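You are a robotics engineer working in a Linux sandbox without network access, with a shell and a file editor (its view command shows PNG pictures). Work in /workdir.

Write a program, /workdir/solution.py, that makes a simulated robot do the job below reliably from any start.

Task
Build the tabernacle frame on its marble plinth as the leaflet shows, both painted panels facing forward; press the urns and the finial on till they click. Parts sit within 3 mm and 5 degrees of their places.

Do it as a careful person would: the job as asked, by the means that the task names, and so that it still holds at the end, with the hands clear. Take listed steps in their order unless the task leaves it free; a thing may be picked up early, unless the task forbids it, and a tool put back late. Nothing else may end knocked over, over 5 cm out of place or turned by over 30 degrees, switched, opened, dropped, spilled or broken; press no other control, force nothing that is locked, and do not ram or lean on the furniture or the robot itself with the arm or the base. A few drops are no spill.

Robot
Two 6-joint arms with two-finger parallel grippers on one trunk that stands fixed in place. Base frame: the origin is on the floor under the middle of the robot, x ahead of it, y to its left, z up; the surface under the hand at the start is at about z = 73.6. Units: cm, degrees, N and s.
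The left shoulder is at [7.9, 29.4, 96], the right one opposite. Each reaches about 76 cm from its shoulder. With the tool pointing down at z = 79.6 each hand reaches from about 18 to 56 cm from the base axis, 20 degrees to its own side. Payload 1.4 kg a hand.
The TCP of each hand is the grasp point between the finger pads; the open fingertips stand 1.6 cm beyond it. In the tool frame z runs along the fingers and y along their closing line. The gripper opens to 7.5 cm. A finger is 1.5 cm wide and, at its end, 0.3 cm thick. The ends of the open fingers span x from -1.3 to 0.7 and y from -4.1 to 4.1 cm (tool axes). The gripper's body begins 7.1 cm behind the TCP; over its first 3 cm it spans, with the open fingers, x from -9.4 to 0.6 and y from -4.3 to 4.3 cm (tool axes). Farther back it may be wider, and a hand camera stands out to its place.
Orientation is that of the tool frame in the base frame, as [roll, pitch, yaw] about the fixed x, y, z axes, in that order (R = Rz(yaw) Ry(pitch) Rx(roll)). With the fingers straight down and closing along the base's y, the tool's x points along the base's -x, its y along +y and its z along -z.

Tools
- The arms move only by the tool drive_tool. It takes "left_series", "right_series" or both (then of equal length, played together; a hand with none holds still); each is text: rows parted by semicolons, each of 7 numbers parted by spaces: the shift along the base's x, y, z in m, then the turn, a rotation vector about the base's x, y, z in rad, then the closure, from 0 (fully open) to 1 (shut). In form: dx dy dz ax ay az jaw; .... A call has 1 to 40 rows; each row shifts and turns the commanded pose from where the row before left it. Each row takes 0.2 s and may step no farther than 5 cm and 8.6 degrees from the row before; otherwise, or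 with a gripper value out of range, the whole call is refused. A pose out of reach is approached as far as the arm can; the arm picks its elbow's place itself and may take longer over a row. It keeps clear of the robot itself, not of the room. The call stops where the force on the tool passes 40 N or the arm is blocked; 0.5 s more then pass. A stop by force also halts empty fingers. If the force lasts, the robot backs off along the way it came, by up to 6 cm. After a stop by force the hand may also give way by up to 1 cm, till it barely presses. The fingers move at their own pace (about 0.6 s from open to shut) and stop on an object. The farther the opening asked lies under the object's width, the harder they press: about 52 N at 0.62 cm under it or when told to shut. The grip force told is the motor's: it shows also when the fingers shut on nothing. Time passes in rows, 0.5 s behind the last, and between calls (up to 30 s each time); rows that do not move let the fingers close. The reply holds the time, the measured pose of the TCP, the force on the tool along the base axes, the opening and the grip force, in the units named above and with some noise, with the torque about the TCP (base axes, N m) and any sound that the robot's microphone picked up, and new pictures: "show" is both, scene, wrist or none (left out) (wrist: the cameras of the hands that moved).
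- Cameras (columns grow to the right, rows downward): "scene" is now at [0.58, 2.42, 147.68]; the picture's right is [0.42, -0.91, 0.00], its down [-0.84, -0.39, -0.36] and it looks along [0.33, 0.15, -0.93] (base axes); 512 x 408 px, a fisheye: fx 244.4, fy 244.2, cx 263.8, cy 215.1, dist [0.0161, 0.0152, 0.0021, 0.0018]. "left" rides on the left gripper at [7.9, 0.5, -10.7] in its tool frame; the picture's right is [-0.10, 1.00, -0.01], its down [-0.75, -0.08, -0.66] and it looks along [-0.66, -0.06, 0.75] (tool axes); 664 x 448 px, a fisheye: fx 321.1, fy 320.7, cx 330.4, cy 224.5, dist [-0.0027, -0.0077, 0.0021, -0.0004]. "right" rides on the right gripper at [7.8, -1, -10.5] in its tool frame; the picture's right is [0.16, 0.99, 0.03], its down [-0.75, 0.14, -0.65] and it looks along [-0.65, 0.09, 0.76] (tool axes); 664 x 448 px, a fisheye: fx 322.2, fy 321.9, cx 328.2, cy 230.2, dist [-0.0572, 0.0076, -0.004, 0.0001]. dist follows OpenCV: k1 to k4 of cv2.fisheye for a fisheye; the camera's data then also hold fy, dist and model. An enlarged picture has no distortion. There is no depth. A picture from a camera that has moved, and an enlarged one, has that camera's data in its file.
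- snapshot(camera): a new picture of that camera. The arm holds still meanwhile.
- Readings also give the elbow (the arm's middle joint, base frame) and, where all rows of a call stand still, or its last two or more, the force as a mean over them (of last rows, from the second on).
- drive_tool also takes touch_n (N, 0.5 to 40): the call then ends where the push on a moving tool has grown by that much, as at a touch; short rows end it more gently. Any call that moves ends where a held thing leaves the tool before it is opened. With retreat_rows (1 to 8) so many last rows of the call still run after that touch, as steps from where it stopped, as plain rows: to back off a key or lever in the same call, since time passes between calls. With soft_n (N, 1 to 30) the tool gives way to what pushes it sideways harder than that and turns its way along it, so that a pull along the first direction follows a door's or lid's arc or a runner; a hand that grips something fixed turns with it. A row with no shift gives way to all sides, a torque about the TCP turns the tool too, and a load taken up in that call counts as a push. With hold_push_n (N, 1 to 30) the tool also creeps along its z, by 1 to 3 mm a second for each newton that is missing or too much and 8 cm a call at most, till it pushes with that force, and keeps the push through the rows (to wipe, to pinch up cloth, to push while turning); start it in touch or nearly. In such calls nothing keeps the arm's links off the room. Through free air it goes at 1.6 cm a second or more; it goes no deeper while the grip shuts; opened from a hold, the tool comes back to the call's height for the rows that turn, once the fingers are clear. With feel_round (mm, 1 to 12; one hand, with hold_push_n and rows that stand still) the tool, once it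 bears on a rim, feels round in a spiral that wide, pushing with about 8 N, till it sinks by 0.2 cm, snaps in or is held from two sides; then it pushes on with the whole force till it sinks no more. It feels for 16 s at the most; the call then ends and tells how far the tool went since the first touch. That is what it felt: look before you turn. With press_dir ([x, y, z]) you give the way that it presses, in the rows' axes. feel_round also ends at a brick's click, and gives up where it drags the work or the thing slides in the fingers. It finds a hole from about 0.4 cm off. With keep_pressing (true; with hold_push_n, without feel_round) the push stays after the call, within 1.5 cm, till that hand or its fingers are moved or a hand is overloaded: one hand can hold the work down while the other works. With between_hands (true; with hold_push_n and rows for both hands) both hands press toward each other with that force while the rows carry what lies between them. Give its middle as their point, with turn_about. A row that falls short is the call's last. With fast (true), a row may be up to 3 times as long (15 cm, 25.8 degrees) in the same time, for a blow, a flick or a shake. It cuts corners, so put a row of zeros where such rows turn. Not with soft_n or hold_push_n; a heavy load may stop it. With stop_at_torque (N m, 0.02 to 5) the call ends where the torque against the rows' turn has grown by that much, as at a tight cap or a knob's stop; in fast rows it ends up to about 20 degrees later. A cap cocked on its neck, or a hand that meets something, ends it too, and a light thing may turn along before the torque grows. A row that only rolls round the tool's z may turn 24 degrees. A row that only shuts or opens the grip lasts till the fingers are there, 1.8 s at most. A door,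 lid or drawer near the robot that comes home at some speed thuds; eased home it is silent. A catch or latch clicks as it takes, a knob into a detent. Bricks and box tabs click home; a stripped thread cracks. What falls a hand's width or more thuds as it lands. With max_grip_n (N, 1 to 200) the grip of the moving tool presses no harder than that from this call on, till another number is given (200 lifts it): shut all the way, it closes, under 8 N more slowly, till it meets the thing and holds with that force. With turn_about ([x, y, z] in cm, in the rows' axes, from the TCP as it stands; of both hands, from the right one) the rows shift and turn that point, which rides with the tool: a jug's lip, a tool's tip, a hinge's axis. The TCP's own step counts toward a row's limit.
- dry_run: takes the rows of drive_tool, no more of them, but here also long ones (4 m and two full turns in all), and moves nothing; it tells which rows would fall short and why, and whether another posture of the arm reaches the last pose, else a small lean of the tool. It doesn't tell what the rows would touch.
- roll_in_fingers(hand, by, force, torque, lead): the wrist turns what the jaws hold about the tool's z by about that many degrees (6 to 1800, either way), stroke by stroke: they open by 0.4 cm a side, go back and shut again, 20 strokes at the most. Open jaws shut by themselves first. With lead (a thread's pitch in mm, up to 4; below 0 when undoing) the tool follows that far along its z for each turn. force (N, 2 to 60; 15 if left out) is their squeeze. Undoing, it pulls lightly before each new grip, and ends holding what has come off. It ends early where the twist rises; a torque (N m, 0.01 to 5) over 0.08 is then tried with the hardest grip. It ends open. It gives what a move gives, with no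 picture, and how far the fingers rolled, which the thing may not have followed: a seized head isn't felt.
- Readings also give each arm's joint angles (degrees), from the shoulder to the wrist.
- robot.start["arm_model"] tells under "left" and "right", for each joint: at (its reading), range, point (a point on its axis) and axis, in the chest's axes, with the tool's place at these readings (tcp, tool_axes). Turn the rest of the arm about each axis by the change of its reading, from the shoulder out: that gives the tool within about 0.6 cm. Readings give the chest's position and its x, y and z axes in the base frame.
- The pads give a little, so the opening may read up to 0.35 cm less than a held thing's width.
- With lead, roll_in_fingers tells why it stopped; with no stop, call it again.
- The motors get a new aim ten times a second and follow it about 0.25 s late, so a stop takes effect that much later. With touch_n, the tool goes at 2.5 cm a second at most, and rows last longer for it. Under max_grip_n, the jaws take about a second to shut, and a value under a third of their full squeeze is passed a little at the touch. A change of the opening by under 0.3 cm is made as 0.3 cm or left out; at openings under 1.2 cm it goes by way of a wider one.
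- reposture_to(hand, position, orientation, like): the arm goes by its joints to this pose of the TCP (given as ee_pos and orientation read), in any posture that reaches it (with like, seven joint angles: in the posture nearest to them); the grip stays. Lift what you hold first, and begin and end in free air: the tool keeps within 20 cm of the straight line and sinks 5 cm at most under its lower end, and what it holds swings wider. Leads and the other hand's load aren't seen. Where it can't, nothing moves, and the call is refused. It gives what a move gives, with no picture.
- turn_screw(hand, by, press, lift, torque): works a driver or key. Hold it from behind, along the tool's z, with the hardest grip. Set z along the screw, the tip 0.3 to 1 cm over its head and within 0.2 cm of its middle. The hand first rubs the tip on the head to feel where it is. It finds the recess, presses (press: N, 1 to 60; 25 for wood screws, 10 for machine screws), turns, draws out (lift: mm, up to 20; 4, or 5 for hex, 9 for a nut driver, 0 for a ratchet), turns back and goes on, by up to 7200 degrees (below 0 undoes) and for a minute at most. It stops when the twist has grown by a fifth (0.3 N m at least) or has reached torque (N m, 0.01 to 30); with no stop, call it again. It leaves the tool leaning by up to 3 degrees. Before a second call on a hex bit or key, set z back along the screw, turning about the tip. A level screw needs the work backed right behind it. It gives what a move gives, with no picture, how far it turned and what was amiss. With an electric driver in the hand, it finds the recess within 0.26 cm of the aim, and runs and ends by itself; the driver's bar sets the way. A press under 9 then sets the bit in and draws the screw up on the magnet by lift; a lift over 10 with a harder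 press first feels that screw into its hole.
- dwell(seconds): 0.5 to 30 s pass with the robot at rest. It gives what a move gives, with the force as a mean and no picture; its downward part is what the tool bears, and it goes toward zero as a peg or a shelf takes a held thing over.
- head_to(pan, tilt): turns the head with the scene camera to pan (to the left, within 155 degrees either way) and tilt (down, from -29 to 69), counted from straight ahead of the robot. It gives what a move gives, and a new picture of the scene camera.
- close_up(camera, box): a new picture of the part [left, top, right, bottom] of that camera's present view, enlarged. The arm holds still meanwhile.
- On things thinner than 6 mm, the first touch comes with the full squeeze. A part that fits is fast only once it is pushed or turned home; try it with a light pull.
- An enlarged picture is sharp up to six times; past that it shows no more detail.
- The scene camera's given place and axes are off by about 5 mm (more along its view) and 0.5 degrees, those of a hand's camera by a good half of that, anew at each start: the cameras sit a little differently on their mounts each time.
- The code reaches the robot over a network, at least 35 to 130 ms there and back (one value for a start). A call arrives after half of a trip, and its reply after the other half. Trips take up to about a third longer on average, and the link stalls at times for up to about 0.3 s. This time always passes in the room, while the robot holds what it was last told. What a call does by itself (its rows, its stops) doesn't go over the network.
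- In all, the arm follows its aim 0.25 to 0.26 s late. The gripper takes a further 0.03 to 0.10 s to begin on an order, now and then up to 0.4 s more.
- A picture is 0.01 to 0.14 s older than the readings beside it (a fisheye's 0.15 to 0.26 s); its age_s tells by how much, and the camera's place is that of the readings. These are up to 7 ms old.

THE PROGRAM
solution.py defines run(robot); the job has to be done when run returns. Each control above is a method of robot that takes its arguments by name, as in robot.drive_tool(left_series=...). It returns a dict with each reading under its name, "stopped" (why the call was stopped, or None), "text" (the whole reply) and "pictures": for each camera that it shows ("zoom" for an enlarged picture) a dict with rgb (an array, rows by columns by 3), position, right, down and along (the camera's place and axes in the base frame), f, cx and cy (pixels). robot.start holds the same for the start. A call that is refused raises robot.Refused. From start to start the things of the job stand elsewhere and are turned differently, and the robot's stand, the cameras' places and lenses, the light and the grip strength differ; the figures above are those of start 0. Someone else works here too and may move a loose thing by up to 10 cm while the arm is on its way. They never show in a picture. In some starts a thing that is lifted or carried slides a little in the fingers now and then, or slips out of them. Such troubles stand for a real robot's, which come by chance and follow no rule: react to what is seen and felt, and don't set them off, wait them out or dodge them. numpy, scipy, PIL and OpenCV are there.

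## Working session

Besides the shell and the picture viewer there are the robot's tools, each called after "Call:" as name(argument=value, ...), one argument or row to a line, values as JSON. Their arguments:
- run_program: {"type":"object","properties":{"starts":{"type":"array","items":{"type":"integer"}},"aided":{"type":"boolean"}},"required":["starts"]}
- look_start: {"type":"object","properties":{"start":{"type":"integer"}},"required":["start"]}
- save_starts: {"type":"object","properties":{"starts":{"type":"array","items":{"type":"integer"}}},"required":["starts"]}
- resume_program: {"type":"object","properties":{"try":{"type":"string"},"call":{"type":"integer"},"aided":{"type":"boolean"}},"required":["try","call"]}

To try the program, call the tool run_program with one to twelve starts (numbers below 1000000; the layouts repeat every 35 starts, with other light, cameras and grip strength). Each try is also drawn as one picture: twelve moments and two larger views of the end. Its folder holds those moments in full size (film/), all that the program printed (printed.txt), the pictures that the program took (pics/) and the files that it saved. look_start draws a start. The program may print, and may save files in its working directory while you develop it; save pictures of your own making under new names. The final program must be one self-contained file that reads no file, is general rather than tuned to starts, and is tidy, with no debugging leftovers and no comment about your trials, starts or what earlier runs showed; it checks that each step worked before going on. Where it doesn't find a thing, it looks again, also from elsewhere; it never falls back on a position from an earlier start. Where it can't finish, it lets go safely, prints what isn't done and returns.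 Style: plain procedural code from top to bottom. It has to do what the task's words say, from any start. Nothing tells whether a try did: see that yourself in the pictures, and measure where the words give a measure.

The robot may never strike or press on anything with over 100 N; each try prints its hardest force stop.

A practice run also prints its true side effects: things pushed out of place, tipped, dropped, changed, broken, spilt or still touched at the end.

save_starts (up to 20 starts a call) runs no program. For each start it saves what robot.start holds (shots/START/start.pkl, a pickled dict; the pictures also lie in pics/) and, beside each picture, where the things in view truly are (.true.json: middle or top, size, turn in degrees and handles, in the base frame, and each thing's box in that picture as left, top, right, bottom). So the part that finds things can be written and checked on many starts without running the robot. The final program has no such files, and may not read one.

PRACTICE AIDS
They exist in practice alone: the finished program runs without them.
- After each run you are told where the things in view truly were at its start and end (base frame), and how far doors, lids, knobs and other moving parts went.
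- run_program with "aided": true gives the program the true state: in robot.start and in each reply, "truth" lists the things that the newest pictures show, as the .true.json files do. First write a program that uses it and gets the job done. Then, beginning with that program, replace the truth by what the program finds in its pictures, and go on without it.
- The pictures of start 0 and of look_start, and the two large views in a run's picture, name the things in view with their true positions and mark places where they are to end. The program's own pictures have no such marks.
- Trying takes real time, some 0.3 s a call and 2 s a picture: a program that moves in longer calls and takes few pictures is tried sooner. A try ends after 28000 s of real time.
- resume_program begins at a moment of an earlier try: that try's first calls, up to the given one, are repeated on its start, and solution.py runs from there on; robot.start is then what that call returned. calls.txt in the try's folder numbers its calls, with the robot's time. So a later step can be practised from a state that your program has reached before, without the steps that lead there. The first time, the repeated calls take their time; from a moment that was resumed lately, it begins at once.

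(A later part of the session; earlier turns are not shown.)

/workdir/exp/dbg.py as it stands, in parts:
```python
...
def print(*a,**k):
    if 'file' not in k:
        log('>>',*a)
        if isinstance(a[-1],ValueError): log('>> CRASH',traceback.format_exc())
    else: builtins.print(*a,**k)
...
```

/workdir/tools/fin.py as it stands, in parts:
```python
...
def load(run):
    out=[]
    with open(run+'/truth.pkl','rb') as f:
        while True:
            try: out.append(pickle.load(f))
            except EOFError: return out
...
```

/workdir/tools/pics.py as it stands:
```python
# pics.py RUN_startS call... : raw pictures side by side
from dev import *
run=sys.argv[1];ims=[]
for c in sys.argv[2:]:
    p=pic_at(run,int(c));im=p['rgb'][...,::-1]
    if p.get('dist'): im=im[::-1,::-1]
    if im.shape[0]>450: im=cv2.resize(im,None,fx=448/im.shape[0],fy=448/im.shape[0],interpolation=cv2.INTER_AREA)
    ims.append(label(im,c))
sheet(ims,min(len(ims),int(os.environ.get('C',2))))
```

Call:
run_program(
  starts=[225,222,221,190,175,181,195],
  aided=true,
)

```text
start 225: the program ran to its end; ended at 1368 s after 745 calls; force stops 0; side effects: none; picture: runs/079_start225/film.png
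truly, at the start (base frame, cm): marble plinth middle [43.2, 15.2, 76.3], turned -31.0 degrees; blue pedestal middle [39.8, -12.2, 77.1], turned -176.0 degrees; column base middle [60.6, -3.2, 75.9], turned -53.0 degrees; red column middle [56.3, -14.4, 80.3], turned 113.0 degrees; column capital middle [62.2, -31.2, 75.5], turned -178.0 degrees; blue pedestal middle [48.6, 1.9, 77.1], turned -66.0 degrees; column base middle [41.3, -0.7, 75.9], turned -46.0 degrees; red column middle [54.3, -23.1, 80.3], turned 119.0 degrees; column capital middle [34.8, -34.0, 75.5], turned 138.0 degrees; blue apron panel middle [63.3, 9.6, 76.4], turned 90.0 degrees; gilt sill middle [58.6, 34.8, 75.3], turned 108.0 degrees; landscape panel middle [63.0, -22.6, 80.9], turned 156.0 degrees; blue frieze middle [49.2, 34.7, 76.7], turned 100.0 degrees; gilt cornice middle [38.4, 46.9, 75.6], turned -73.0 degrees; gilt pediment middle [70.6, 38.1, 76.9], turned -151.0 degrees; gilt urn middle [35.8, -17.2, 75.9], turned -13.0 degrees
truly, at the end (base frame, cm): marble plinth middle [43.2, 15.2, 76.3], turned -31.0 degrees; column base middle [49.3, 11.5, 81.8], turned -45.0 degrees; red column middle [37.1, 18.9, 87.7], turned 156.0 degrees; column base middle [37.1, 18.9, 81.8], turned 13.0 degrees; red column middle [49.3, 11.5, 87.7], turned 144.0 degrees; gilt sill middle [43.2, 15.1, 80.0], turned -31.0 degrees; landscape panel middle [43.1, 15.1, 86.1], turned -31.0 degrees; blue frieze middle [43.2, 15.1, 94.3], turned -31.0 degrees; gilt cornice middle [43.2, 15.1, 95.3], turned 148.0 degrees; gilt pediment middle [43.2, 15.1, 97.5], turned 148.0 degrees; gilt urn middle [36.5, 19.2, 97.1], turned 104.0 degrees; gilt urn middle [49.9, 11.0, 97.1], turned -136.0 degrees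; red finial middle [43.2, 15.1, 100.2], turned -167.0 degrees

start 222: the program ran to its end; ended at 1751 s after 939 calls; force stops 0; side effects: none; picture: runs/079_start222/film.png
truly, at the start (base frame, cm): marble plinth middle [43.3, -8.3, 76.1], turned -103.0 degrees; blue pedestal middle [50.8, -22.2, 76.9], turned -120.0 degrees; column base middle [47.5, -29.1, 75.7], turned 31.0 degrees; red column middle [45.5, -35.8, 80.0], turned -24.0 degrees; column capital middle [33.7, -45.8, 75.3], turned 149.0 degrees; blue pedestal middle [21.7, -34.0, 76.4], turned -91.0 degrees; column base middle [55.4, -37.7, 75.7], turned -161.0 degrees; red column middle [44.8, -39.5, 80.0], turned 51.0 degrees; column capital middle [45.1, -48.5, 75.3], turned -2.0 degrees; blue apron panel middle [54.7, -10.3, 76.2], turned 83.0 degrees; gilt sill middle [30.6, -0.9, 75.1], turned -97.0 degrees; landscape panel middle [51.6, -42.1, 80.7], turned 4.0 degrees; blue frieze middle [41.5, 19.0, 76.5], turned 68.0 degrees; gilt cornice middle [50.8, 18.2, 75.4], turned 78.0 degrees; gilt pediment middle [35.2, 24.3, 76.7], turned -121.0 degrees; gilt urn middle [31.5, -25.6, 75.6], turned 169.0 degrees
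truly, at the end (base frame, cm): marble plinth middle [43.3, -8.3, 76.1], turned -103.0 degrees; red column middle [45.0, -1.6, 87.2], turned -74.0 degrees; column capital middle [41.8, -15.1, 91.1], turned -104.0 degrees; blue pedestal middle [41.8, -15.1, 78.7], turned 77.0 degrees; column base middle [41.8, -15.1, 81.5], turned -80.0 degrees; red column middle [41.8, -15.1, 87.2], turned 88.0 degrees; gilt sill middle [43.4, -8.4, 79.8], turned -103.0 degrees; landscape panel middle [43.4, -8.4, 85.7], turned -103.0 degrees; blue frieze middle [43.4, -8.4, 93.7], turned 77.0 degrees; gilt cornice middle [43.4, -8.4, 94.7], turned 77.0 degrees; gilt pediment middle [43.4, -8.5, 96.9], turned -103.0 degrees; gilt urn middle [41.6, -15.9, 96.4], turned -131.0 degrees; gilt urn middle [45.2, -0.9, 96.4], turned 157.0 degrees; red finial middle [43.4, -8.5, 99.5], turned 167.0 degrees

start 221: the program ran to its end; ended at 1449 s after 788 calls; force stops 0; side effects: none; picture: runs/079_start221/film.png
truly, at the start (base frame, cm): marble plinth middle [38.5, 30.2, 75.8], turned -167.0 degrees; blue pedestal middle [52.7, 7.7, 76.7], turned 173.0 degrees; column base middle [37.5, 9.6, 75.5], turned -108.0 degrees; red column middle [45.9, -1.2, 80.0], turned 15.0 degrees; column capital middle [56.2, -18.1, 75.1], turned -88.0 degrees; blue pedestal middle [35.7, -5.1, 76.7], turned -72.0 degrees; column base middle [50.7, -13.6, 75.5], turned -89.0 degrees; red column middle [46.0, -7.9, 80.0], turned -147.0 degrees; blue apron panel middle [52.5, 26.2, 76.0], turned 96.0 degrees; gilt sill middle [22.3, 51.9, 74.9], turned -99.0 degrees; landscape panel middle [56.4, -5.8, 80.7], turned 96.0 degrees; blue frieze middle [33.5, 49.9, 76.3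], turned -80.0 degrees; gilt cornice middle [44.2, 52.6, 75.2], turned 95.0 degrees; gilt pediment middle [54.3, 55.1, 76.5], turned -107.0 degrees; gilt urn middle [42.9, 12.4, 75.4], turned -65.0 degrees; gilt urn middle [28.1, 1.5, 75.4], turned -13.0 degrees
truly, at the end (base frame, cm): marble plinth middle [38.5, 30.2, 75.8], turned -167.0 degrees; red column middle [45.7, 31.9, 87.6], turned 17.0 degrees; column base middle [31.5, 28.5, 81.6], turned -59.0 degrees; red column middle [31.5, 28.5, 87.6], turned -105.0 degrees; gilt sill middle [38.6, 30.2, 79.8], turned -167.0 degrees; landscape panel middle [38.6, 30.2, 86.0], turned -166.0 degrees; gilt cornice middle [38.6, 30.2, 95.5], turned 13.0 degrees; gilt pediment middle [38.6, 30.2, 97.8], turned -167.0 degrees; gilt urn middle [30.7, 28.3, 97.3], turned -136.0 degrees; gilt urn middle [46.5, 32.1, 97.3], turned 119.0 degrees; red finial middle [38.6, 30.2, 100.6], turned -108.0 degrees

start 190: the program ran to its end; ended at 334 s after 186 calls; force stops 0; side effects: none; picture: runs/079_start190/film.png
truly, at the start (base frame, cm): marble plinth middle [43.2, 15.2, 76.3], turned -31.0 degrees; blue pedestal middle [39.8, -12.2, 77.1], turned -176.0 degrees; column base middle [60.6, -3.2, 75.9], turned -53.0 degrees; red column middle [56.3, -14.5, 80.3], turned 113.0 degrees; column capital middle [62.2, -31.3, 75.5], turned -178.0 degrees; blue pedestal middle [48.6, 1.9, 77.1], turned -66.0 degrees; column base middle [41.3, -0.7, 75.9], turned -46.0 degrees; red column middle [54.3, -23.1, 80.3], turned 119.0 degrees; column capital middle [34.7, -34.0, 75.5], turned 138.0 degrees; blue apron panel middle [63.3, 9.6, 76.4], turned 90.0 degrees; gilt sill middle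 [58.7, 34.7, 75.3], turned 108.0 degrees; landscape panel middle [63.0, -22.6, 80.9], turned 156.0 degrees; blue frieze middle [49.2, 34.7, 76.7], turned 100.0 degrees; gilt cornice middle [38.4, 46.9, 75.6], turned -73.0 degrees; gilt pediment middle [70.6, 38.1, 76.9], turned -151.0 degrees; gilt urn middle [35.8, -17.3, 75.9], turned -13.0 degrees
truly, at the end (base frame, cm): marble plinth middle [43.2, 15.2, 76.3], turned -31.0 degrees; blue pedestal middle [39.8, -12.2, 77.1], turned -176.0 degrees; column base middle [60.6, -3.2, 75.9], turned -53.0 degrees; red column middle [56.3, -14.5, 80.3], turned 113.0 degrees; column capital middle [62.2, -31.3, 75.5], turned -178.0 degrees; blue pedestal middle [48.6, 1.9, 77.1], turned -66.0 degrees; column base middle [41.3, -0.7, 75.9], turned -46.0 degrees; red column middle [54.3, -23.1, 80.3], turned 119.0 degrees; column capital middle [34.7, -34.0, 75.5], turned 138.0 degrees; blue apron panel middle [64.9, 8.8, 75.9], turned 90.0 degrees; gilt sill middle [58.7, 34.7, 75.3], turned 108.0 degrees; landscape panel middle [63.0, -22.6, 80.9], turned 156.0 degrees; blue frieze middle [49.2, 34.7, 76.7], turned 100.0 degrees; gilt cornice middle [38.4, 46.9, 75.6], turned -73.0 degrees; gilt pediment middle [70.6, 38.1, 76.9], turned -151.0 degrees; gilt urn middle [35.8, -17.3, 75.9], turned -13.0 degrees

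start 175: the program ran to its end; ended at 1229 s after 645 calls; force stops 0; side effects: none; picture: runs/079_start175/film.png
truly, at the start (base frame, cm): marble plinth middle [37.2, 19.0, 76.1], turned 17.0 degrees; blue pedestal middle [36.3, -14.7, 77.0], turned -38.0 degrees; column base middle [51.8, 9.6, 75.8], turned -116.0 degrees; red column middle [45.8, -11.0, 80.3], turned -20.0 degrees; column capital middle [49.5, -16.8, 75.3], turned -115.0 degrees; blue pedestal middle [43.3, 0.5, 77.0], turned 35.0 degrees; column base middle [28.8, -33.0, 75.8], turned 147.0 degrees; red column middle [45.3, -21.8, 80.3], turned -34.0 degrees; blue apron panel middle [55.4, 13.1, 76.3], turned 85.0 degrees; gilt sill middle [35.6, 45.9, 75.1], turned -86.0 degrees; landscape panel middle [53.0, -19.7, 81.0], turned 85.0 degrees; blue frieze middle [42.5, 41.0, 76.6], turned 83.0 degrees; gilt cornice middle [52.0, 41.6, 75.4], turned 81.0 degrees; gilt pediment middle [62.9, 46.2, 76.8], turned 127.0 degrees; gilt urn middle [34.7, 5.4, 75.7], turned 156.0 degrees; gilt urn middle [40.4, -19.9, 75.7], turned -52.0 degrees
truly, at the end (base frame, cm): marble plinth middle [37.2, 19.0, 76.1], turned 17.0 degrees; column base middle [30.1, 16.7, 81.9], turned -24.0 degrees; red column middle [30.1, 16.8, 88.1], turned 31.0 degrees; gilt sill middle [37.2, 18.9, 80.1], turned -163.0 degrees; gilt cornice middle [37.2, 18.9, 96.1], turned 17.0 degrees; gilt pediment middle [37.2, 18.9, 98.4], turned -163.0 degrees; gilt urn middle [29.3, 16.5, 98.0], turned 167.0 degrees; gilt urn middle [45.1, 21.3, 98.0], turned 93.0 degrees; red finial middle [37.2, 18.9, 101.3], turned -87.0 degrees

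start 181: the program ran to its end; ended at 1365 s after 730 calls; force stops 0; side effects: none; picture: runs/079_start181/film.png
truly, at the start (base frame, cm): marble plinth middle [44.6, 10.3, 76.7], turned 132.0 degrees; blue pedestal middle [57.0, 2.3, 77.5], turned -100.0 degrees; column base middle [44.4, -24.7, 76.3], turned 178.0 degrees; red column middle [53.5, -12.4, 80.7], turned 75.0 degrees; column capital middle [35.3, -6.1, 75.9], turned -16.0 degrees; blue pedestal middle [61.4, -6.8, 77.5], turned 21.0 degrees; column base middle [39.6, -34.6, 76.3], turned 3.0 degrees; red column middle [54.2, -21.7, 80.7], turned -101.0 degrees; column capital middle [37.6, -10.2, 75.9], turned -63.0 degrees; blue apron panel middle [61.8, 14.3, 76.8], turned 91.0 degrees; gilt sill middle [36.8, 40.9, 75.7], turned 95.0 degrees; landscape panel middle [65.0, -15.1, 81.4], turned 27.0 degrees; blue frieze middle [45.4, 40.8, 77.1], turned 90.0 degrees; gilt cornice middle [54.6, 42.0, 76.0], turned 89.0 degrees; gilt pediment middle [63.7, 52.7, 77.3], turned -93.0 degrees; gilt urn middle [34.2, -1.2, 76.3], turned -78.0 degrees
truly, at the end (base frame, cm): marble plinth middle [44.6, 10.3, 76.7], turned 132.0 degrees; column base middle [39.9, 15.6, 82.2], turned -123.0 degrees; red column middle [49.5, 4.9, 88.2], turned 89.0 degrees; red column middle [39.9, 15.6, 88.2], turned -53.0 degrees; gilt sill middle [44.7, 10.2, 80.5], turned -48.0 degrees; landscape panel middle [44.7, 10.2, 86.6], turned -48.0 degrees; blue frieze middle [44.7, 10.2, 94.9], turned -48.0 degrees; gilt cornice middle [44.7, 10.1, 95.9], turned -48.0 degrees; gilt pediment middle [44.7, 10.1, 98.1], turned 132.0 degrees; gilt urn middle [39.4, 16.1, 97.7], turned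 87.0 degrees; gilt urn middle [50.0, 4.2, 97.7], turned -66.0 degrees; red finial middle [44.7, 10.1, 100.9], turned -152.0 degrees

start 195: the program ran to its end; ended at 1556 s after 813 calls; force stops 0; side effects: none; picture: runs/079_start195/film.png
truly, at the start (base frame, cm): marble plinth middle [45.4, 15.0, 75.6], turned -2.0 degrees; blue pedestal middle [55.6, -33.3, 76.5], turned 71.0 degrees; column base middle [32.5, 1.7, 75.0], turned -11.0 degrees; red column middle [52.3, -13.5, 79.6], turned -124.0 degrees; blue pedestal middle [44.5, -33.0, 76.5], turned 21.0 degrees; column base middle [32.7, -35.0, 75.3], turned 15.0 degrees; red column middle [52.1, -19.7, 79.6], turned 139.0 degrees; column capital middle [37.4, -11.7, 74.9], turned 93.0 degrees; blue apron panel middle [61.7, 10.4, 75.8], turned 87.0 degrees; gilt sill middle [36.9, 41.1, 74.7], turned -104.0 degrees; landscape panel middle [61.8, -20.2, 80.2], turned -144.0 degrees; blue frieze middle [50.8, 36.4, 76.0], turned 81.0 degrees; gilt cornice middle [59.8, 42.7, 75.0], turned -89.0 degrees; gilt pediment middle [71.1, 37.0, 76.2], turned -6.0 degrees; gilt urn middle [28.4, -21.4, 74.4], turned 158.0 degrees; gilt urn middle [57.9, -9.1, 75.2], turned -24.0 degrees
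truly, at the end (base frame, cm): marble plinth middle [45.4, 15.0, 75.6], turned -2.0 degrees; column base middle [38.5, 15.3, 81.1], turned 113.0 degrees; red column middle [38.5, 15.3, 86.9], turned 129.0 degrees; gilt sill middle [45.5, 14.9, 79.4], turned 177.0 degrees; landscape panel middle [45.5, 15.0, 85.3], turned -3.0 degrees; gilt cornice middle [45.5, 15.0, 94.4], turned 177.0 degrees; gilt pediment middle [45.5, 15.0, 96.6], turned -3.0 degrees; gilt urn middle [53.3, 14.6, 96.1], turned 128.0 degrees; gilt urn middle [37.8, 15.4, 96.1], turned -154.0 degrees; red finial middle [45.5, 15.0, 99.3], turned -140.0 degrees
```

```bash
cd /workdir; python tools/sum.py 079 2>&1 | cut -c1-260 | head -60; grep -h -E "lean|tipp" runs/079_start*/log.txt | cut -c1-260
```

```text
079_start175: {12 miss } apron/l pedes/l pedes/rp sill/l base/l {207 miss } base/r {241 miss } colum/l colum/r +lands/r lands/l capit/l capit/r friez/l corni/l pedim/l finia/r <536 snap> P18 urn/l <582 snap> P21 urn/r <630 snap> P18 {645 miss }
   [645 The frame is built.] 
  END 645 1602s open []
079_start181: {12 miss finial} {48 miss finial} {50 miss } +apron/l apron/l~ pedes/l pedes/lp~ sill/l base/r {232 miss } base/r(247 m0.68 s0.0)(253 m0.69 s0.0) {273 miss } colum/r colum/r +lands/r lands/l* capit/l capit/l friez/l corni/l pedim/l(541 m0.93 s0.3
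   [730 The frame is built.] 
  END 730 1723s open []
079_start190: {12 miss } +apron/l
   [60 Setback: the left arm was stopped in row 4 (left hand): the held thing left the tool; the commanded pose is] {75 miss }
   [77 Setback: the painted side of the apron is not clear] {87 miss }
   [89 Setback: the painted side of the apron is not clear] {99 miss }
   [101 Setback: the painted side of the apron is not clear] {111 miss }
   [113 Setback: the painted side of the apron is not clear] {123 miss }
   [125 Setback: the painted side of the apron is not clear] {135 miss }
   [137 Setback: the painted side of the apron is not clear] {147 miss }
   [149 Setback: the painted side of the apron is not clear] {159 miss }
   [161 Setback: the painted side of the apron is not clear] {171 miss }
   [173 Setback: the painted side of the apron is not clear] {183 miss }
   [185 Setback: the painted side of the apron is not clear]
   [186 Not done: the apron is not in place; the pedestal is not in place; the pedestal is not in place; the sill i] 
  END 186  314s open [('apron', 0, 1.4, 0.6), ('pedestal', -7.5, 2, 1.2), ('pedestal', 7.5, 2, 1.2), ('si
079_start195: {12 miss capital} {51 miss capital} {53 miss } +apron/l(79 m0.75 s0.3)(82 m0.85 s0.4) apron/l pedes/r pedes/rp~*~*~*~~ sill/l base/r {263 miss } base/l {299 miss } colum/r** colum/l +lands/r lands/l capit/l +capit/r capit/l friez/l corni/lp pedim
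   [813 The frame is built.] 
  END 813 1879s open []
079_start221: {12 miss capital} {50 miss capital} {52 miss } apron/l pedes/l~ pedes/l sill/l base/l {230 miss } base/r~ {266 miss } colum/l colum/l lands/l(346 m0.49 s2.5)
   [351 Setback: the landscape did not come along] {361 miss capital} {363 miss } lands/l +capit/r capit/l +capit/r capit/l friez/l corni/l
   [545 Setback: the left arm was stopped in row 7 (left hand): the held thing left the tool; the commanded pose is] {560 miss } corni/l pedim/l finia/r <667 snap> P18 +urn/l urn/l <732 snap> P12 urn/l <773 snap> P15 {788 miss }
   [788 The frame is built.] 
  END 788 1779s open []
079_start222: {12 miss pedestal, urn} {49 miss pedestal, urn} {51 miss pedestal} {54 miss pedestal} {57 miss } apron/r pedes/r~*~ pedes/r(145 m0.97 s0.3)
   [146 Setback: the grip on the pedestal no longer suits its seat] {171 miss } pedes/r sill/r base/r {276 miss } base/rp {313 miss } colum/r colum/r* +lands/r(405 m0.92 s0.4) lands/r******~*****~*
   [574 Setback: the landscape does not go onto its seat](582 m0.99 s0.5) {601 miss } lands/r capit/r*(665 m0.95 s0.3) capit/r friez/r corni/l pedim/r finia/r <834 snap> P12 urn/r <879 snap> P12 urn/r <924 snap> P9 {939 miss }
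   [939 The frame is built.] 
  END 939 2193s open []
079_start225: {12 miss } +apron/l(66 m0.97 s0.4) apron/l pedes/l~*~*~ pedes/l~ sill/l base/l {261 miss } base/r
   [271 Setback: the right arm was stopped in row 5 (right hand): the held thing left the tool; the commanded pose ] {286 miss } base/l {320 miss } colum/r colum/r~ +lands/r lands/l capit/r capit/r friez/l corni/l pedim/l +finia/r finia/r <647 snap> P9 urn/l <
   [745 The frame is built.] 
  END 745 1700s open []
 324  636s    lean [(np.float64(0.74), np.float64(-0.2)), (np.float64(0.7), np.float64(-0.2)), (np.float64(0.26), np.float64(3.5)), (np.float64(0.17), np.float64(-4.5)), (np.float64(0.24), np.float64(5.4))] [([30.9, -2.7, 81.0], 120.0, 0, [74.5, 87.6])]
 324  636s    before tipping 0.16256779796056264
 326  642s    tipped [0.87 0.5  0.  ]
 327  643s    lean [(np.float64(0.04), np.float64(-0.5)), (np.float64(0.02), np.float64(-3.2)), (np.float64(0.12), np.float64(2.0)), (np.float64(0.01), np.float64(-5.1)), (np.float64(0.83), np.float64(6.9))] [([31.6, -2.3, 81.0], 120.0, 7, [74.5, 87.6])]
 327  643s    lean result 6.876934751466877
 331  650s    lean [(np.float64(0.12), np.float64(6.1)), (np.float64(0.22), np.float64(5.4)), (np.float64(0.05), np.float64(10.0)), (np.float64(0.69), np.float64(-0.0)), (np.float64(0.02), np.float64(12.3))] [([30.9, -2.7, 81.0], 119.0, 0, [74.5, 87.6])]
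 331  650s    lean result 0.04457254126174348
 364  704s    lean [(np.float64(0.92), np.float64(0.0)), (np.float64(0.77), np.float64(-0.7)), (np.float64(0.88), np.float64(0.5)), (np.float64(0.24), np.float64(-4.9)), (np.float64(0.32), np.float64(5.8))] [([41.8, -1.3, 81.4], 31.0, 0, [75.1, 87.7])]
 364  704s    before tipping 0.030397052012361314
 366  711s    tipped [ 0.5  -0.86 -0.  ]
 367  713s    lean [(np.float64(0.22), np.float64(0.4)), (np.float64(0.09), np.float64(-3.0)), (np.float64(0.34), np.float64(1.7)), (np.float64(0.09), np.float64(-4.9)), (np.float64(0.94), np.float64(5.6))] [([42.1, -1.8, 81.4], 31.0, 6, [75.1, 87.7])]
 367  713s    lean result 5.564129286714177
 371  721s    lean [(np.float64(0.33), np.float64(5.9)), (np.float64(0.42), np.float64(4.7)), (np.float64(0.19), np.float64(9.4)), (np.float64(0.9), np.float64(0.0)), (np.float64(0.18), np.float64(9.9))] [([41.7, -1.3, 81.4], 31.0, 0, [75.1, 87.7])]
 371  721s    lean result 0.023113444609307976
 402  840s    lean [(np.float64(0.94), np.float64(0.0)), (np.float64(0.39), np.float64(-2.0)), (np.float64(0.93), np.float64(0.4)), (np.float64(0.22), np.float64(-5.3)), (np.float64(0.3), np.float64(5.0))] [([39.5, 0.4, 80.2], -120.0, 0, [74.1, 86.4])]
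 402  840s    before tipping 0.022469769189342514
 404  845s    tipped [-0.86  0.5  -0.  ]
 405  847s    lean [(np.float64(0.25), np.float64(-1.0)), (np.float64(0.27), np.float64(-1.9)), (np.float64(0.21), np.float64(1.2)), (np.float64(0.26), np.float64(-5.1)), (np.float64(0.93), np.float64(6.1))] [([38.9, 0.8, 80.2], -120.0, 6, [74.1, 86.4])]
 405  847s    lean result 6.1070084217582945
 409  855s    lean [(np.float64(0.24), np.float64(6.0)), (np.float64(0.47), np.float64(2.3)), (np.float64(0.21), np.float64(7.9)), (np.float64(0.93), np.float64(0.3)), (np.float64(0.16), np.float64(11.4))] [([39.4, 0.5, 80.2], -120.0, 0, [74.1, 86.4])]
 409  855s    lean result 0.2544752125800471
 412  865s    lean [(np.float64(0.7), np.float64(-0.4)), (np.float64(0.26), np.float64(-3.6)), (np.float64(0.69), np.float64(-0.3)), (np.float64(0.06), np.float64(-5.0)), (np.float64(0.1), np.float64(4.6))] [([32.1, -5.6, 80.7], 119.0, 0, [74.6, 86.7])]
 412  865s    before tipping 0.42210110612168705
 414  871s    tipped [0.87 0.49 0.  ]
 415  872s    lean [(np.float64(0.7), np.float64(-0.1)), (np.float64(0.25), np.float64(-4.2)), (np.float64(0.47), np.float64(0.4)), (np.float64(0.05), np.float64(-4.8)), (np.float64(0.1), np.float64(4.8))] [([32.1, -5.6, 80.7], 119.0, 0, [74.6, 86.7])]
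 415  872s    lean result 0.0657199532558792
 589 1385s    lean [(np.float64(0.94), np.float64(0.1)), (np.float64(0.31), np.float64(-1.8)), (np.float64(0.7), np.float64(0.4)), (np.float64(0.21), np.float64(-4.5)), (np.float64(0.19), np.float64(5.4))] [([40.6, -27.3, 80.7], -180.0, 0, [74.6, 86.7])]
 589 1385s    lean result 0.06490317446277061
 406  802s    lean [(np.float64(0.9), np.float64(0.1)), (np.float64(0.89), np.float64(-0.0)), (np.float64(0.36), np.float64(2.5)), (np.float64(0.24), np.float64(-5.2)), (np.float64(0.15), np.float64(6.6))] [([41.4, 0.4, 80.9], -90.0, 0, [74.7, 87.2])]
 406  802s    before tipping 0.05995334658673812
 408  808s    tipped [-1. -0. -0.]
 409  810s    lean [(np.float64(0.13), np.float64(-0.9)), (np.float64(0.31), np.float64(-3.2)), (np.float64(0.17), np.float64(0.9)), (np.float64(0.24), np.float64(-4.7)), (np.float64(0.82), np.float64(6.6))] [([40.7, 0.4, 80.9], -90.0, 6, [74.7, 87.2])]
 409  810s    lean result 6.584974847461737
 413  818s    lean [(np.float64(0.16), np.float64(7.1)), (np.float64(0.27), np.float64(4.0)), (np.float64(0.12), np.float64(8.2)), (np.float64(0.9), np.float64(0.1)), (np.float64(0.08), np.float64(11.3))] [([41.4, 0.4, 80.9], -90.0, 0, [74.7, 87.2])]
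 413  818s    lean result 0.12362894702572191
```

```bash
cd /workdir && grep -n "== apron" runs/079_start190/log.txt; sed -n '/== apron/,$p' runs/079_start190/log.txt | cut -c1-220 | head -90
```

```text
35:  44  145s == apron 50 left False w0.8 tilt 33 30
  44  145s == apron 50 left False w0.8 tilt 33 30
  46  153s       d l F 53 [15.29  3.26 -0.18] miss [-0.04  0.07 -0.07] 1.0 [ 1. -0.  0.] [ 5. 69. 46. 48. 60. 92.] 
  47  155s   look left [ 5. 69. 45. 49. 60. 92.] m0.95 d0.12 a0.09
  48  156s       d l F 8 [ 0.9  -2.03 -3.36] miss [0.02 0.3  0.34] 0.7 [-1.  0.  1.] [ 7. 75. 40. 47. 60. 96.] 
  49  157s       d l F 4 [-0.02 -0.3  -0.33] miss [-0.08 -0.19 -0.29] 0.2 [-7.  1.  1.] [ 8. 76. 40. 46. 61. 96.] 
  50  158s   look left [ 8. 76. 40. 46. 61. 96.] m0.94 d0.15 a0.16
  51  159s       d l F 4 [ 0.07 -0.2  -0.  ] miss [0.08 0.1  0.  ] 0.3 [-8.  1.  1.] [ 8. 76. 39. 46. 61. 96.] 
  52  161s       d l F 3 [0. 0. 0.] miss [-0.24 -0.07 -0.03] 1.0 [-2.  1.  1.] [ 8. 76. 39. 47. 61. 96.] 
  53  162s       d l F 3 [0. 0. 0.] miss [0. 0. 0.] 0.0 [2. 0. 1.] [ 8. 76. 39. 47. 61. 96.] 
  54  163s       d l T 4 [ 0.45 -0.27  1.17] miss [-0.45  0.26 -1.12] 1.9 [-7.  1. -0.] [ 8. 77. 38. 48. 61. 96.] 
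  54  163s     draw 1.5 [-0.   -0.01  0.05] 0.86
  55  164s       d l T 4 [ 0.14 -0.09  0.39] miss [-0.61  0.31 -1.47] 2.4 [ 1.  1. -1.] [ 8. 77. 38. 48. 60. 96.] 
  55  164s     draw 2.0 [-0.01 -0.04  0.09] 0.86
  56  166s       d l T 4 [ 0.14 -0.09  0.39] miss [-0.76  0.36 -1.79] 2.8 [ 3.  1. -1.] [ 8. 76. 39. 47. 60. 96.] 
  56  166s     draw 2.5 [-0.02 -0.08  0.16] 0.86
  57  167s       d l T 4 [ 0.14 -0.09  0.4 ] miss [-0.87  0.41 -1.99] 3.4 [-6.  1. -2.] [ 8. 76. 39. 47. 60. 96.] 
  57  167s     draw 3.0 [ 0.   -0.11  0.36] 0.86
  58  168s       d l T 4 [ 0.13 -0.08  0.4 ] miss [-1.    0.45 -2.18] 3.8 [ 6.  0. -2.] [ 8. 76. 39. 47. 60. 96.] 
  58  168s     draw 3.5 [ 0.01 -0.16  0.57] 0.86
  59  170s       d l T 4 [ 0.21 -0.06  0.45] miss [-1.19  0.37 -2.2 ] 4.2 [-6.  0. -2.] [ 8. 76. 39. 47. 59. 96.] 
  59  170s     draw 4.0 [ 0.03 -0.31  0.99] 0.86
  60  171s    ! stopped in row 4 (left hand): the held thing left the tool; the commanded pose is now the measured one ['stopped in row 4 (left hand): the held thing left the tool; the commanded pose is now the measured 
  60  171s       d l T 4 [-0.11 -0.15  0.25] miss [ 0.12  0.1  -0.53] 0.9 [-2.  0. -0.] [ 8. 75. 37. 46. 58. 96.] 
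  60  171s >> Setback: the left arm was stopped in row 4 (left hand): the held thing left the tool; the commanded pose is now the measured one
  61  172s       d l F 4 [ 0. -0.  0.] miss [-0.    0.    0.02] 0.1 [ 0.  0. -0.] [ 8. 75. 37. 45. 58. 96.] 
  62  172s       d l F 4 [-0. -0.  0.] miss [0. 0. 0.] 0.0 [0. 0. 0.] [ 8. 75. 37. 45. 58. 96.] 
  63  173s       d l F 3 [0. 0. 0.] miss [0.   0.01 0.  ] 0.1 [-3. -0. -0.] [ 8. 75. 38. 45. 58. 96.] 
  64  173s       d l F 3 [0. 0. 0.] miss [ 0.   -0.01  0.  ] 0.1 [0. 0. 0.] [ 8. 75. 37. 45. 58. 96.] 
  65  174s       d l F 12 [-1.2   1.88  3.95] miss [-0.07 -0.12 -0.66] 0.7 [ 0. -0. -1.] [ 6. 67. 45. 47. 58. 94.] 
  66  178s       d l F 32 [-35.49  12.71  51.05] miss [0.13 0.15 0.84] 0.7 [-0. -2.  1.] [ 12. -33.  71.  52.  86.  -0.] 
  75  186s   find ['apron'] [('apron', 0.57, 0)] missing []
  75  186s dump apron
  76  189s       d l F 27 [ 19.57 -15.31 -54.5 ] miss [ 0.09 -0.12  0.09] 0.5 [ 0. -0.  1.] [ 40.  32. 125. -30. 130.  11.] 
  77  190s   look left [ 40.  32. 125. -30. 130.  11.] m0.80 d0.07 a0.09
  77  190s >> Setback: the painted side of the apron is not clear
  78  192s       d l F 26 [-19.79  15.28  53.57] miss [-0.14  0.14 -0.19] 0.4 [-1. -2.  2.] [ 16. -35.  75.  50.  91.  -0.] 
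  87  200s   find [] [] missing []
  87  200s dump apron
  88  203s       d l F 26 [ 19.84 -15.3  -53.46] miss [ 0.11 -0.16  0.19] 0.2 [ 1. -0.  1.] [ 40.  32. 124. -30. 131.  11.] 
  89  204s   look left [ 40.  32. 124. -30. 131.  11.] m0.79 d0.07 a0.12
  89  204s >> Setback: the painted side of the apron is not clear
  90  207s       d l F 26 [-19.81  15.32  53.46] miss [ 0.01  0.08 -0.25] 0.2 [-0. -2. -0.] [ 16. -35.  76.  50.  90.  -0.] 
  99  215s   find [] [] missing []
  99  215s dump apron
 100  217s       d r F 29 [ 27.85  31.   -51.64] miss [ 0.2  -0.05  0.52] 0.6 [-0. -1.  0.] [ 43.  51.  86. -17. 122.  31.] 
 101  219s   look right [ 43.  51.  86. -17. 122.  31.] m0.85 d0.07 a0.21
 101  219s >> Setback: the painted side of the apron is not clear
 102  221s       d r F 28 [-28.2  -30.88  51.47] miss [-0.07  0.   -0.53] 0.5 [ 1. -1.  2.] [ 17. -36.  77.  50.  91.   0.] 
 111  228s   find [] [] missing []
 111  228s dump apron
 112  230s       d l F 26 [ 19.69 -15.24 -53.4 ] miss [-0.03  0.01  0.24] 0.7 [ 2. -1.  2.] [ 40.  32. 126. -31. 130.  11.] 
 113  232s   look left [ 40.  32. 125. -30. 130.  11.] m0.80 d0.09 a0.13
 113  232s >> Setback: the painted side of the apron is not clear
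 114  234s       d l F 26 [-19.67  15.15  53.41] miss [ 0.03  0.01 -0.31] 0.9 [ 2.  2. -0.] [ 18. -35.  76.  50.  93.  -0.] 
 123  242s   find [] [] missing []
 123  242s dump apron
 124  244s       d l F 26 [ 19.66 -15.17 -53.35] miss [ 0.11 -0.08  0.22] 0.7 [ 0. -0.  1.] [ 40.  32. 125. -31. 130.  11.] 
 125  246s   look left [ 40.  32. 125. -31. 130.  11.] m0.80 d0.02 a0.14
 125  246s >> Setback: the painted side of the apron is not clear
 126  248s       d l F 26 [-19.8   15.24  53.44] miss [ 0.05  0.01 -0.18] 0.4 [-0. -2. -2.] [ 17. -35.  75.  50.  91.   0.] 
 135  257s   find [] [] missing []
 135  257s dump apron
 136  259s       d r F 28 [ 28.09  30.95 -51.39] miss [-0.09 -0.1   0.32] 0.5 [-2. -2.  1.] [ 43.  50.  87. -17. 122.  30.] 
 137  260s   look right [ 43.  50.  87. -17. 122.  30.] m0.86 d0.03 a0.10
 137  260s >> Setback: the painted side of the apron is not clear
 138  263s       d r F 28 [-27.93 -30.85  51.6 ] miss [ 0.05  0.13 -0.19] 0.6 [ 1. -0. -0.] [ 18. -36.  76.  49.  92.   0.] 
 147  269s   find [] [] missing []
 147  269s dump apron
 148  271s       d l F 25 [ 20.15 -13.91 -52.23] miss [-0.1  -0.03  0.19] 0.4 [1. 1. 2.] [ 41.  32. 124. -29. 131. -14.] 
 149  273s   look left [ 41.  32. 124. -29. 131. -14.] m0.78 d0.06 a0.11
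 149  273s >> Setback: the painted side of the apron is not clear
 150  275s       d l F 25 [-20.1   13.93  52.22] miss [ 0.02  0.22 -0.24] 0.7 [-0. -2. -1.] [ 15. -35.  76.  50.  90.  -1.] 
 159  281s   find [] [] missing []
 159  281s dump apron
 160  284s       d l F 26 [ 19.67 -15.38 -53.41] miss [-0.11 -0.16  0.26] 0.5 [1. 0. 1.] [ 40.  32. 125. -30. 130.  11.] 
 161  285s   look left [ 41.  32. 125. -30. 131.  11.] m0.80 d0.06 a0.07
 161  285s >> Setback: the painted side of the apron is not clear
 162  288s       d l F 26 [-19.58  15.32  53.39] miss [ 0.18 -0.01 -0.25] 0.4 [-0. -2. -1.] [ 17. -35.  76.  49.  91.   0.] 
 171  296s   find [] [] missing []
 171  296s dump apron
 172  298s       d l F 26 [ 19.5  -15.15 -53.4 ] miss [-0.01  0.02  0.27] 0.7 [0. 0. 1.] [ 40.  32. 125. -30. 130.  11.] 
 173  299s   look left [ 40.  32. 125. -30. 130.  11.] m0.80 d0.07 a0.07
 173  299s >> Setback: the painted side of the apron is not clear
 174  302s       d l F 26 [-19.67  15.14  53.38] miss [ 0.01 -0.06 -0.25] 0.6 [-0. -1. -1.] [ 18. -35.  76.  50.  93.   0.] 
 183  308s   find [] [] missing []
 183  308s dump apron
 184  310s       d l F 26 [ 19.67 -15.1  -53.4 ] miss [-0.03  0.02  0.1 ] 0.3 [0. 0. 1.] [ 40.  32. 125. -31. 131.  11.] 
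 185  311s   look left [ 40.  32. 125. -31. 131.  11.] m0.79 d0.03 a0.11
 185  312s >> Setback: the painted side of the apron is not clear
 186  314s       d l F 26 [-19.65  15.14  53.55] miss [ 0.02 -0.03 -0.21] 0.2 [-0. -2. -1.] [ 17. -35.  76.  50.  91.   0.] 
```

```bash
cd /workdir/tools && ls ../runs/079_start190/pics | sed -n 30,60p | tr '\n' ' '; C=3 python pics.py 079_start190 47 50 77 2>&1 | tail -3; python - <<'EOF'
import pickle
f=open('/workdir/runs/079_start190/truth.pkl','rb')
while True:
    try: c,n,t=pickle.load(f)
    except EOFError: break
    if 45<c<80:
        a=[x for x in t if 'apron' in x['name']]
        if a: print(c,n,{k:v for k,v in a[0].items() if k in('centre','yaw','tilt','foot_top_z')})
EOF
sed -n 50,62p ../runs/079_start190/calls.txt | cut -c1-200
```

```text
018_left.png 021_left.json 021_left.png 024_left.json 024_left.png 028_left.json 028_left.png 033_left.json 033_left.png 038_right.json 038_right.png 041_right.json 041_right.png 044_right.json 044_right.png 048_right.json 048_right.png 050_right.json 050_right.png 054_right.json 054_right.png 058_left.json 058_left.png 063_left.json 063_left.png 066_left.json 066_left.png 086_zoom.json 086_zoom.png 087_zoom.json 087_zoom.png 46 drive_tool {'centre': [63.3, 9.6, 76.4], 'yaw': 90.0, 'tilt': 0, 'foot_top_z': [74.7, 78.1]}
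47 snapshot {'centre': [63.3, 9.6, 76.4], 'yaw': 90.0, 'tilt': 0, 'foot_top_z': [74.7, 78.1]}
48 drive_tool {'centre': [63.3, 9.6, 76.4], 'yaw': 90.0, 'tilt': 0, 'foot_top_z': [74.7, 78.1]}
49 drive_tool {'centre': [63.3, 9.6, 76.4], 'yaw': 90.0, 'tilt': 0, 'foot_top_z': [74.7, 78.1]}
50 snapshot {'centre': [63.3, 9.6, 76.4], 'yaw': 90.0, 'tilt': 0, 'foot_top_z': [74.7, 78.1]}
51 drive_tool {'centre': [63.3, 9.6, 76.4], 'yaw': 90.0, 'tilt': 0, 'foot_top_z': [74.7, 78.1]}
52 drive_tool {'centre': [63.1, 9.5, 76.4], 'yaw': 90.0, 'tilt': 7, 'foot_top_z': [74.7, 78.2]}
53 drive_tool {'centre': [63.1, 9.5, 76.4], 'yaw': 90.0, 'tilt': 7, 'foot_top_z': [74.7, 78.2]}
54 drive_tool {'centre': [63.1, 9.5, 76.4], 'yaw': 90.0, 'tilt': 7, 'foot_top_z': [74.7, 78.2]}
55 drive_tool {'centre': [63.1, 9.5, 76.5], 'yaw': 90.0, 'tilt': 8, 'foot_top_z': [74.7, 78.2]}
56 drive_tool {'centre': [63.1, 9.5, 76.5], 'yaw': 90.0, 'tilt': 8, 'foot_top_z': [74.7, 78.3]}
57 drive_tool {'centre': [63.1, 9.5, 76.7], 'yaw': 90.0, 'tilt': 8, 'foot_top_z': [74.7, 78.6]}
58 drive_tool {'centre': [63.1, 9.4, 76.8], 'yaw': 90.0, 'tilt': 9, 'foot_top_z': [74.7, 79.0]}
59 drive_tool {'centre': [63.1, 9.2, 77.2], 'yaw': 89.0, 'tilt': 12, 'foot_top_z': [74.7, 79.7]}
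60 drive_tool {'centre': [64.9, 8.8, 75.9], 'yaw': 90.0, 'tilt': 57, 'foot_top_z': [74.6, 77.1]}
61 drive_tool {'centre': [64.9, 8.8, 75.9], 'yaw': 90.0, 'tilt': 57, 'foot_top_z': [74.6, 77.1]}
62 drive_tool {'centre': [64.9, 8.8, 75.9], 'yaw': 90.0, 'tilt': 57, 'foot_top_z': [74.6, 77.1]}
63 drive_tool {'centre': [64.9, 8.8, 75.9], 'yaw': 90.0, 'tilt': 57, 'foot_top_z': [74.6, 77.1]}
64 drive_tool {'centre': [64.9, 8.8, 75.9], 'yaw': 90.0, 'tilt': 57, 'foot_top_z': [74.6, 77.1]}
65 drive_tool {'centre': [64.9, 8.8, 75.9], 'yaw': 90.0, 'tilt': 57, 'foot_top_z': [74.6, 77.1]}
66 drive_tool {'centre': [64.9, 8.8, 75.9], 'yaw': 90.0, 'tilt': 57, 'foot_top_z': [74.6, 77.1]}
67 close_up {'centre': [64.9, 8.8, 75.9], 'yaw': 90.0, 'tilt': 57, 'foot_top_z': [74.6, 77.1]}
68 close_up {'centre': [64.9, 8.8, 75.9], 'yaw': 90.0, 'tilt': 57, 'foot_top_z': [74.6, 77.1]}
69 close_up {'centre': [64.9, 8.8, 75.9], 'yaw': 90.0, 'tilt': 57, 'foot_top_z': [74.6, 77.1]}
70 close_up {'centre': [64.9, 8.8, 75.9], 'yaw': 90.0, 'tilt': 57, 'foot_top_z': [74.6, 77.1]}
71 close_up {'centre': [64.9, 8.8, 75.9], 'yaw': 90.0, 'tilt': 57, 'foot_top_z': [74.6, 77.1]}
72 close_up {'centre': [64.9, 8.8, 75.9], 'yaw': 90.0, 'tilt': 57, 'foot_top_z': [74.6, 77.1]}
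73 close_up {'centre': [64.9, 8.8, 75.9], 'yaw': 90.0, 'tilt': 57, 'foot_top_z': [74.6, 77.1]}
74 close_up {'centre': [64.9, 8.8, 75.9], 'yaw': 90.0, 'tilt': 57, 'foot_top_z': [74.6, 77.1]}
75 close_up {'centre': [64.9, 8.8, 75.9], 'yaw': 90.0, 'tilt': 57, 'foot_top_z': [74.6, 77.1]}
76 drive_tool {'centre': [64.9, 8.8, 75.9], 'yaw': 90.0, 'tilt': 57, 'foot_top_z': [74.6, 77.1]}
77 snapshot {'centre': [64.9, 8.8, 75.9], 'yaw': 90.0, 'tilt': 57, 'foot_top_z': [74.6, 77.1]}
78 drive_tool {'centre': [64.9, 8.8, 75.9], 'yaw': 90.0, 'tilt': 57, 'foot_top_z': [74.6, 77.1]}
79 close_up {'centre': [64.9, 8.8, 75.9], 'yaw': 90.0, 'tilt': 57, 'foot_top_z': [74.6, 77.1]}
50 170.0 s snapshot
51 171.6 s drive_tool
52 174.0 s drive_tool
53 175.2 s drive_tool
54 176.5 s drive_tool
55 177.9 s drive_tool
56 179.3 s drive_tool
57 180.7 s drive_tool
58 182.0 s drive_tool
59 183.4 s drive_tool
60 185.2 s drive_tool
61 186.6 s drive_tool
62 188.0 s drive_tool
```

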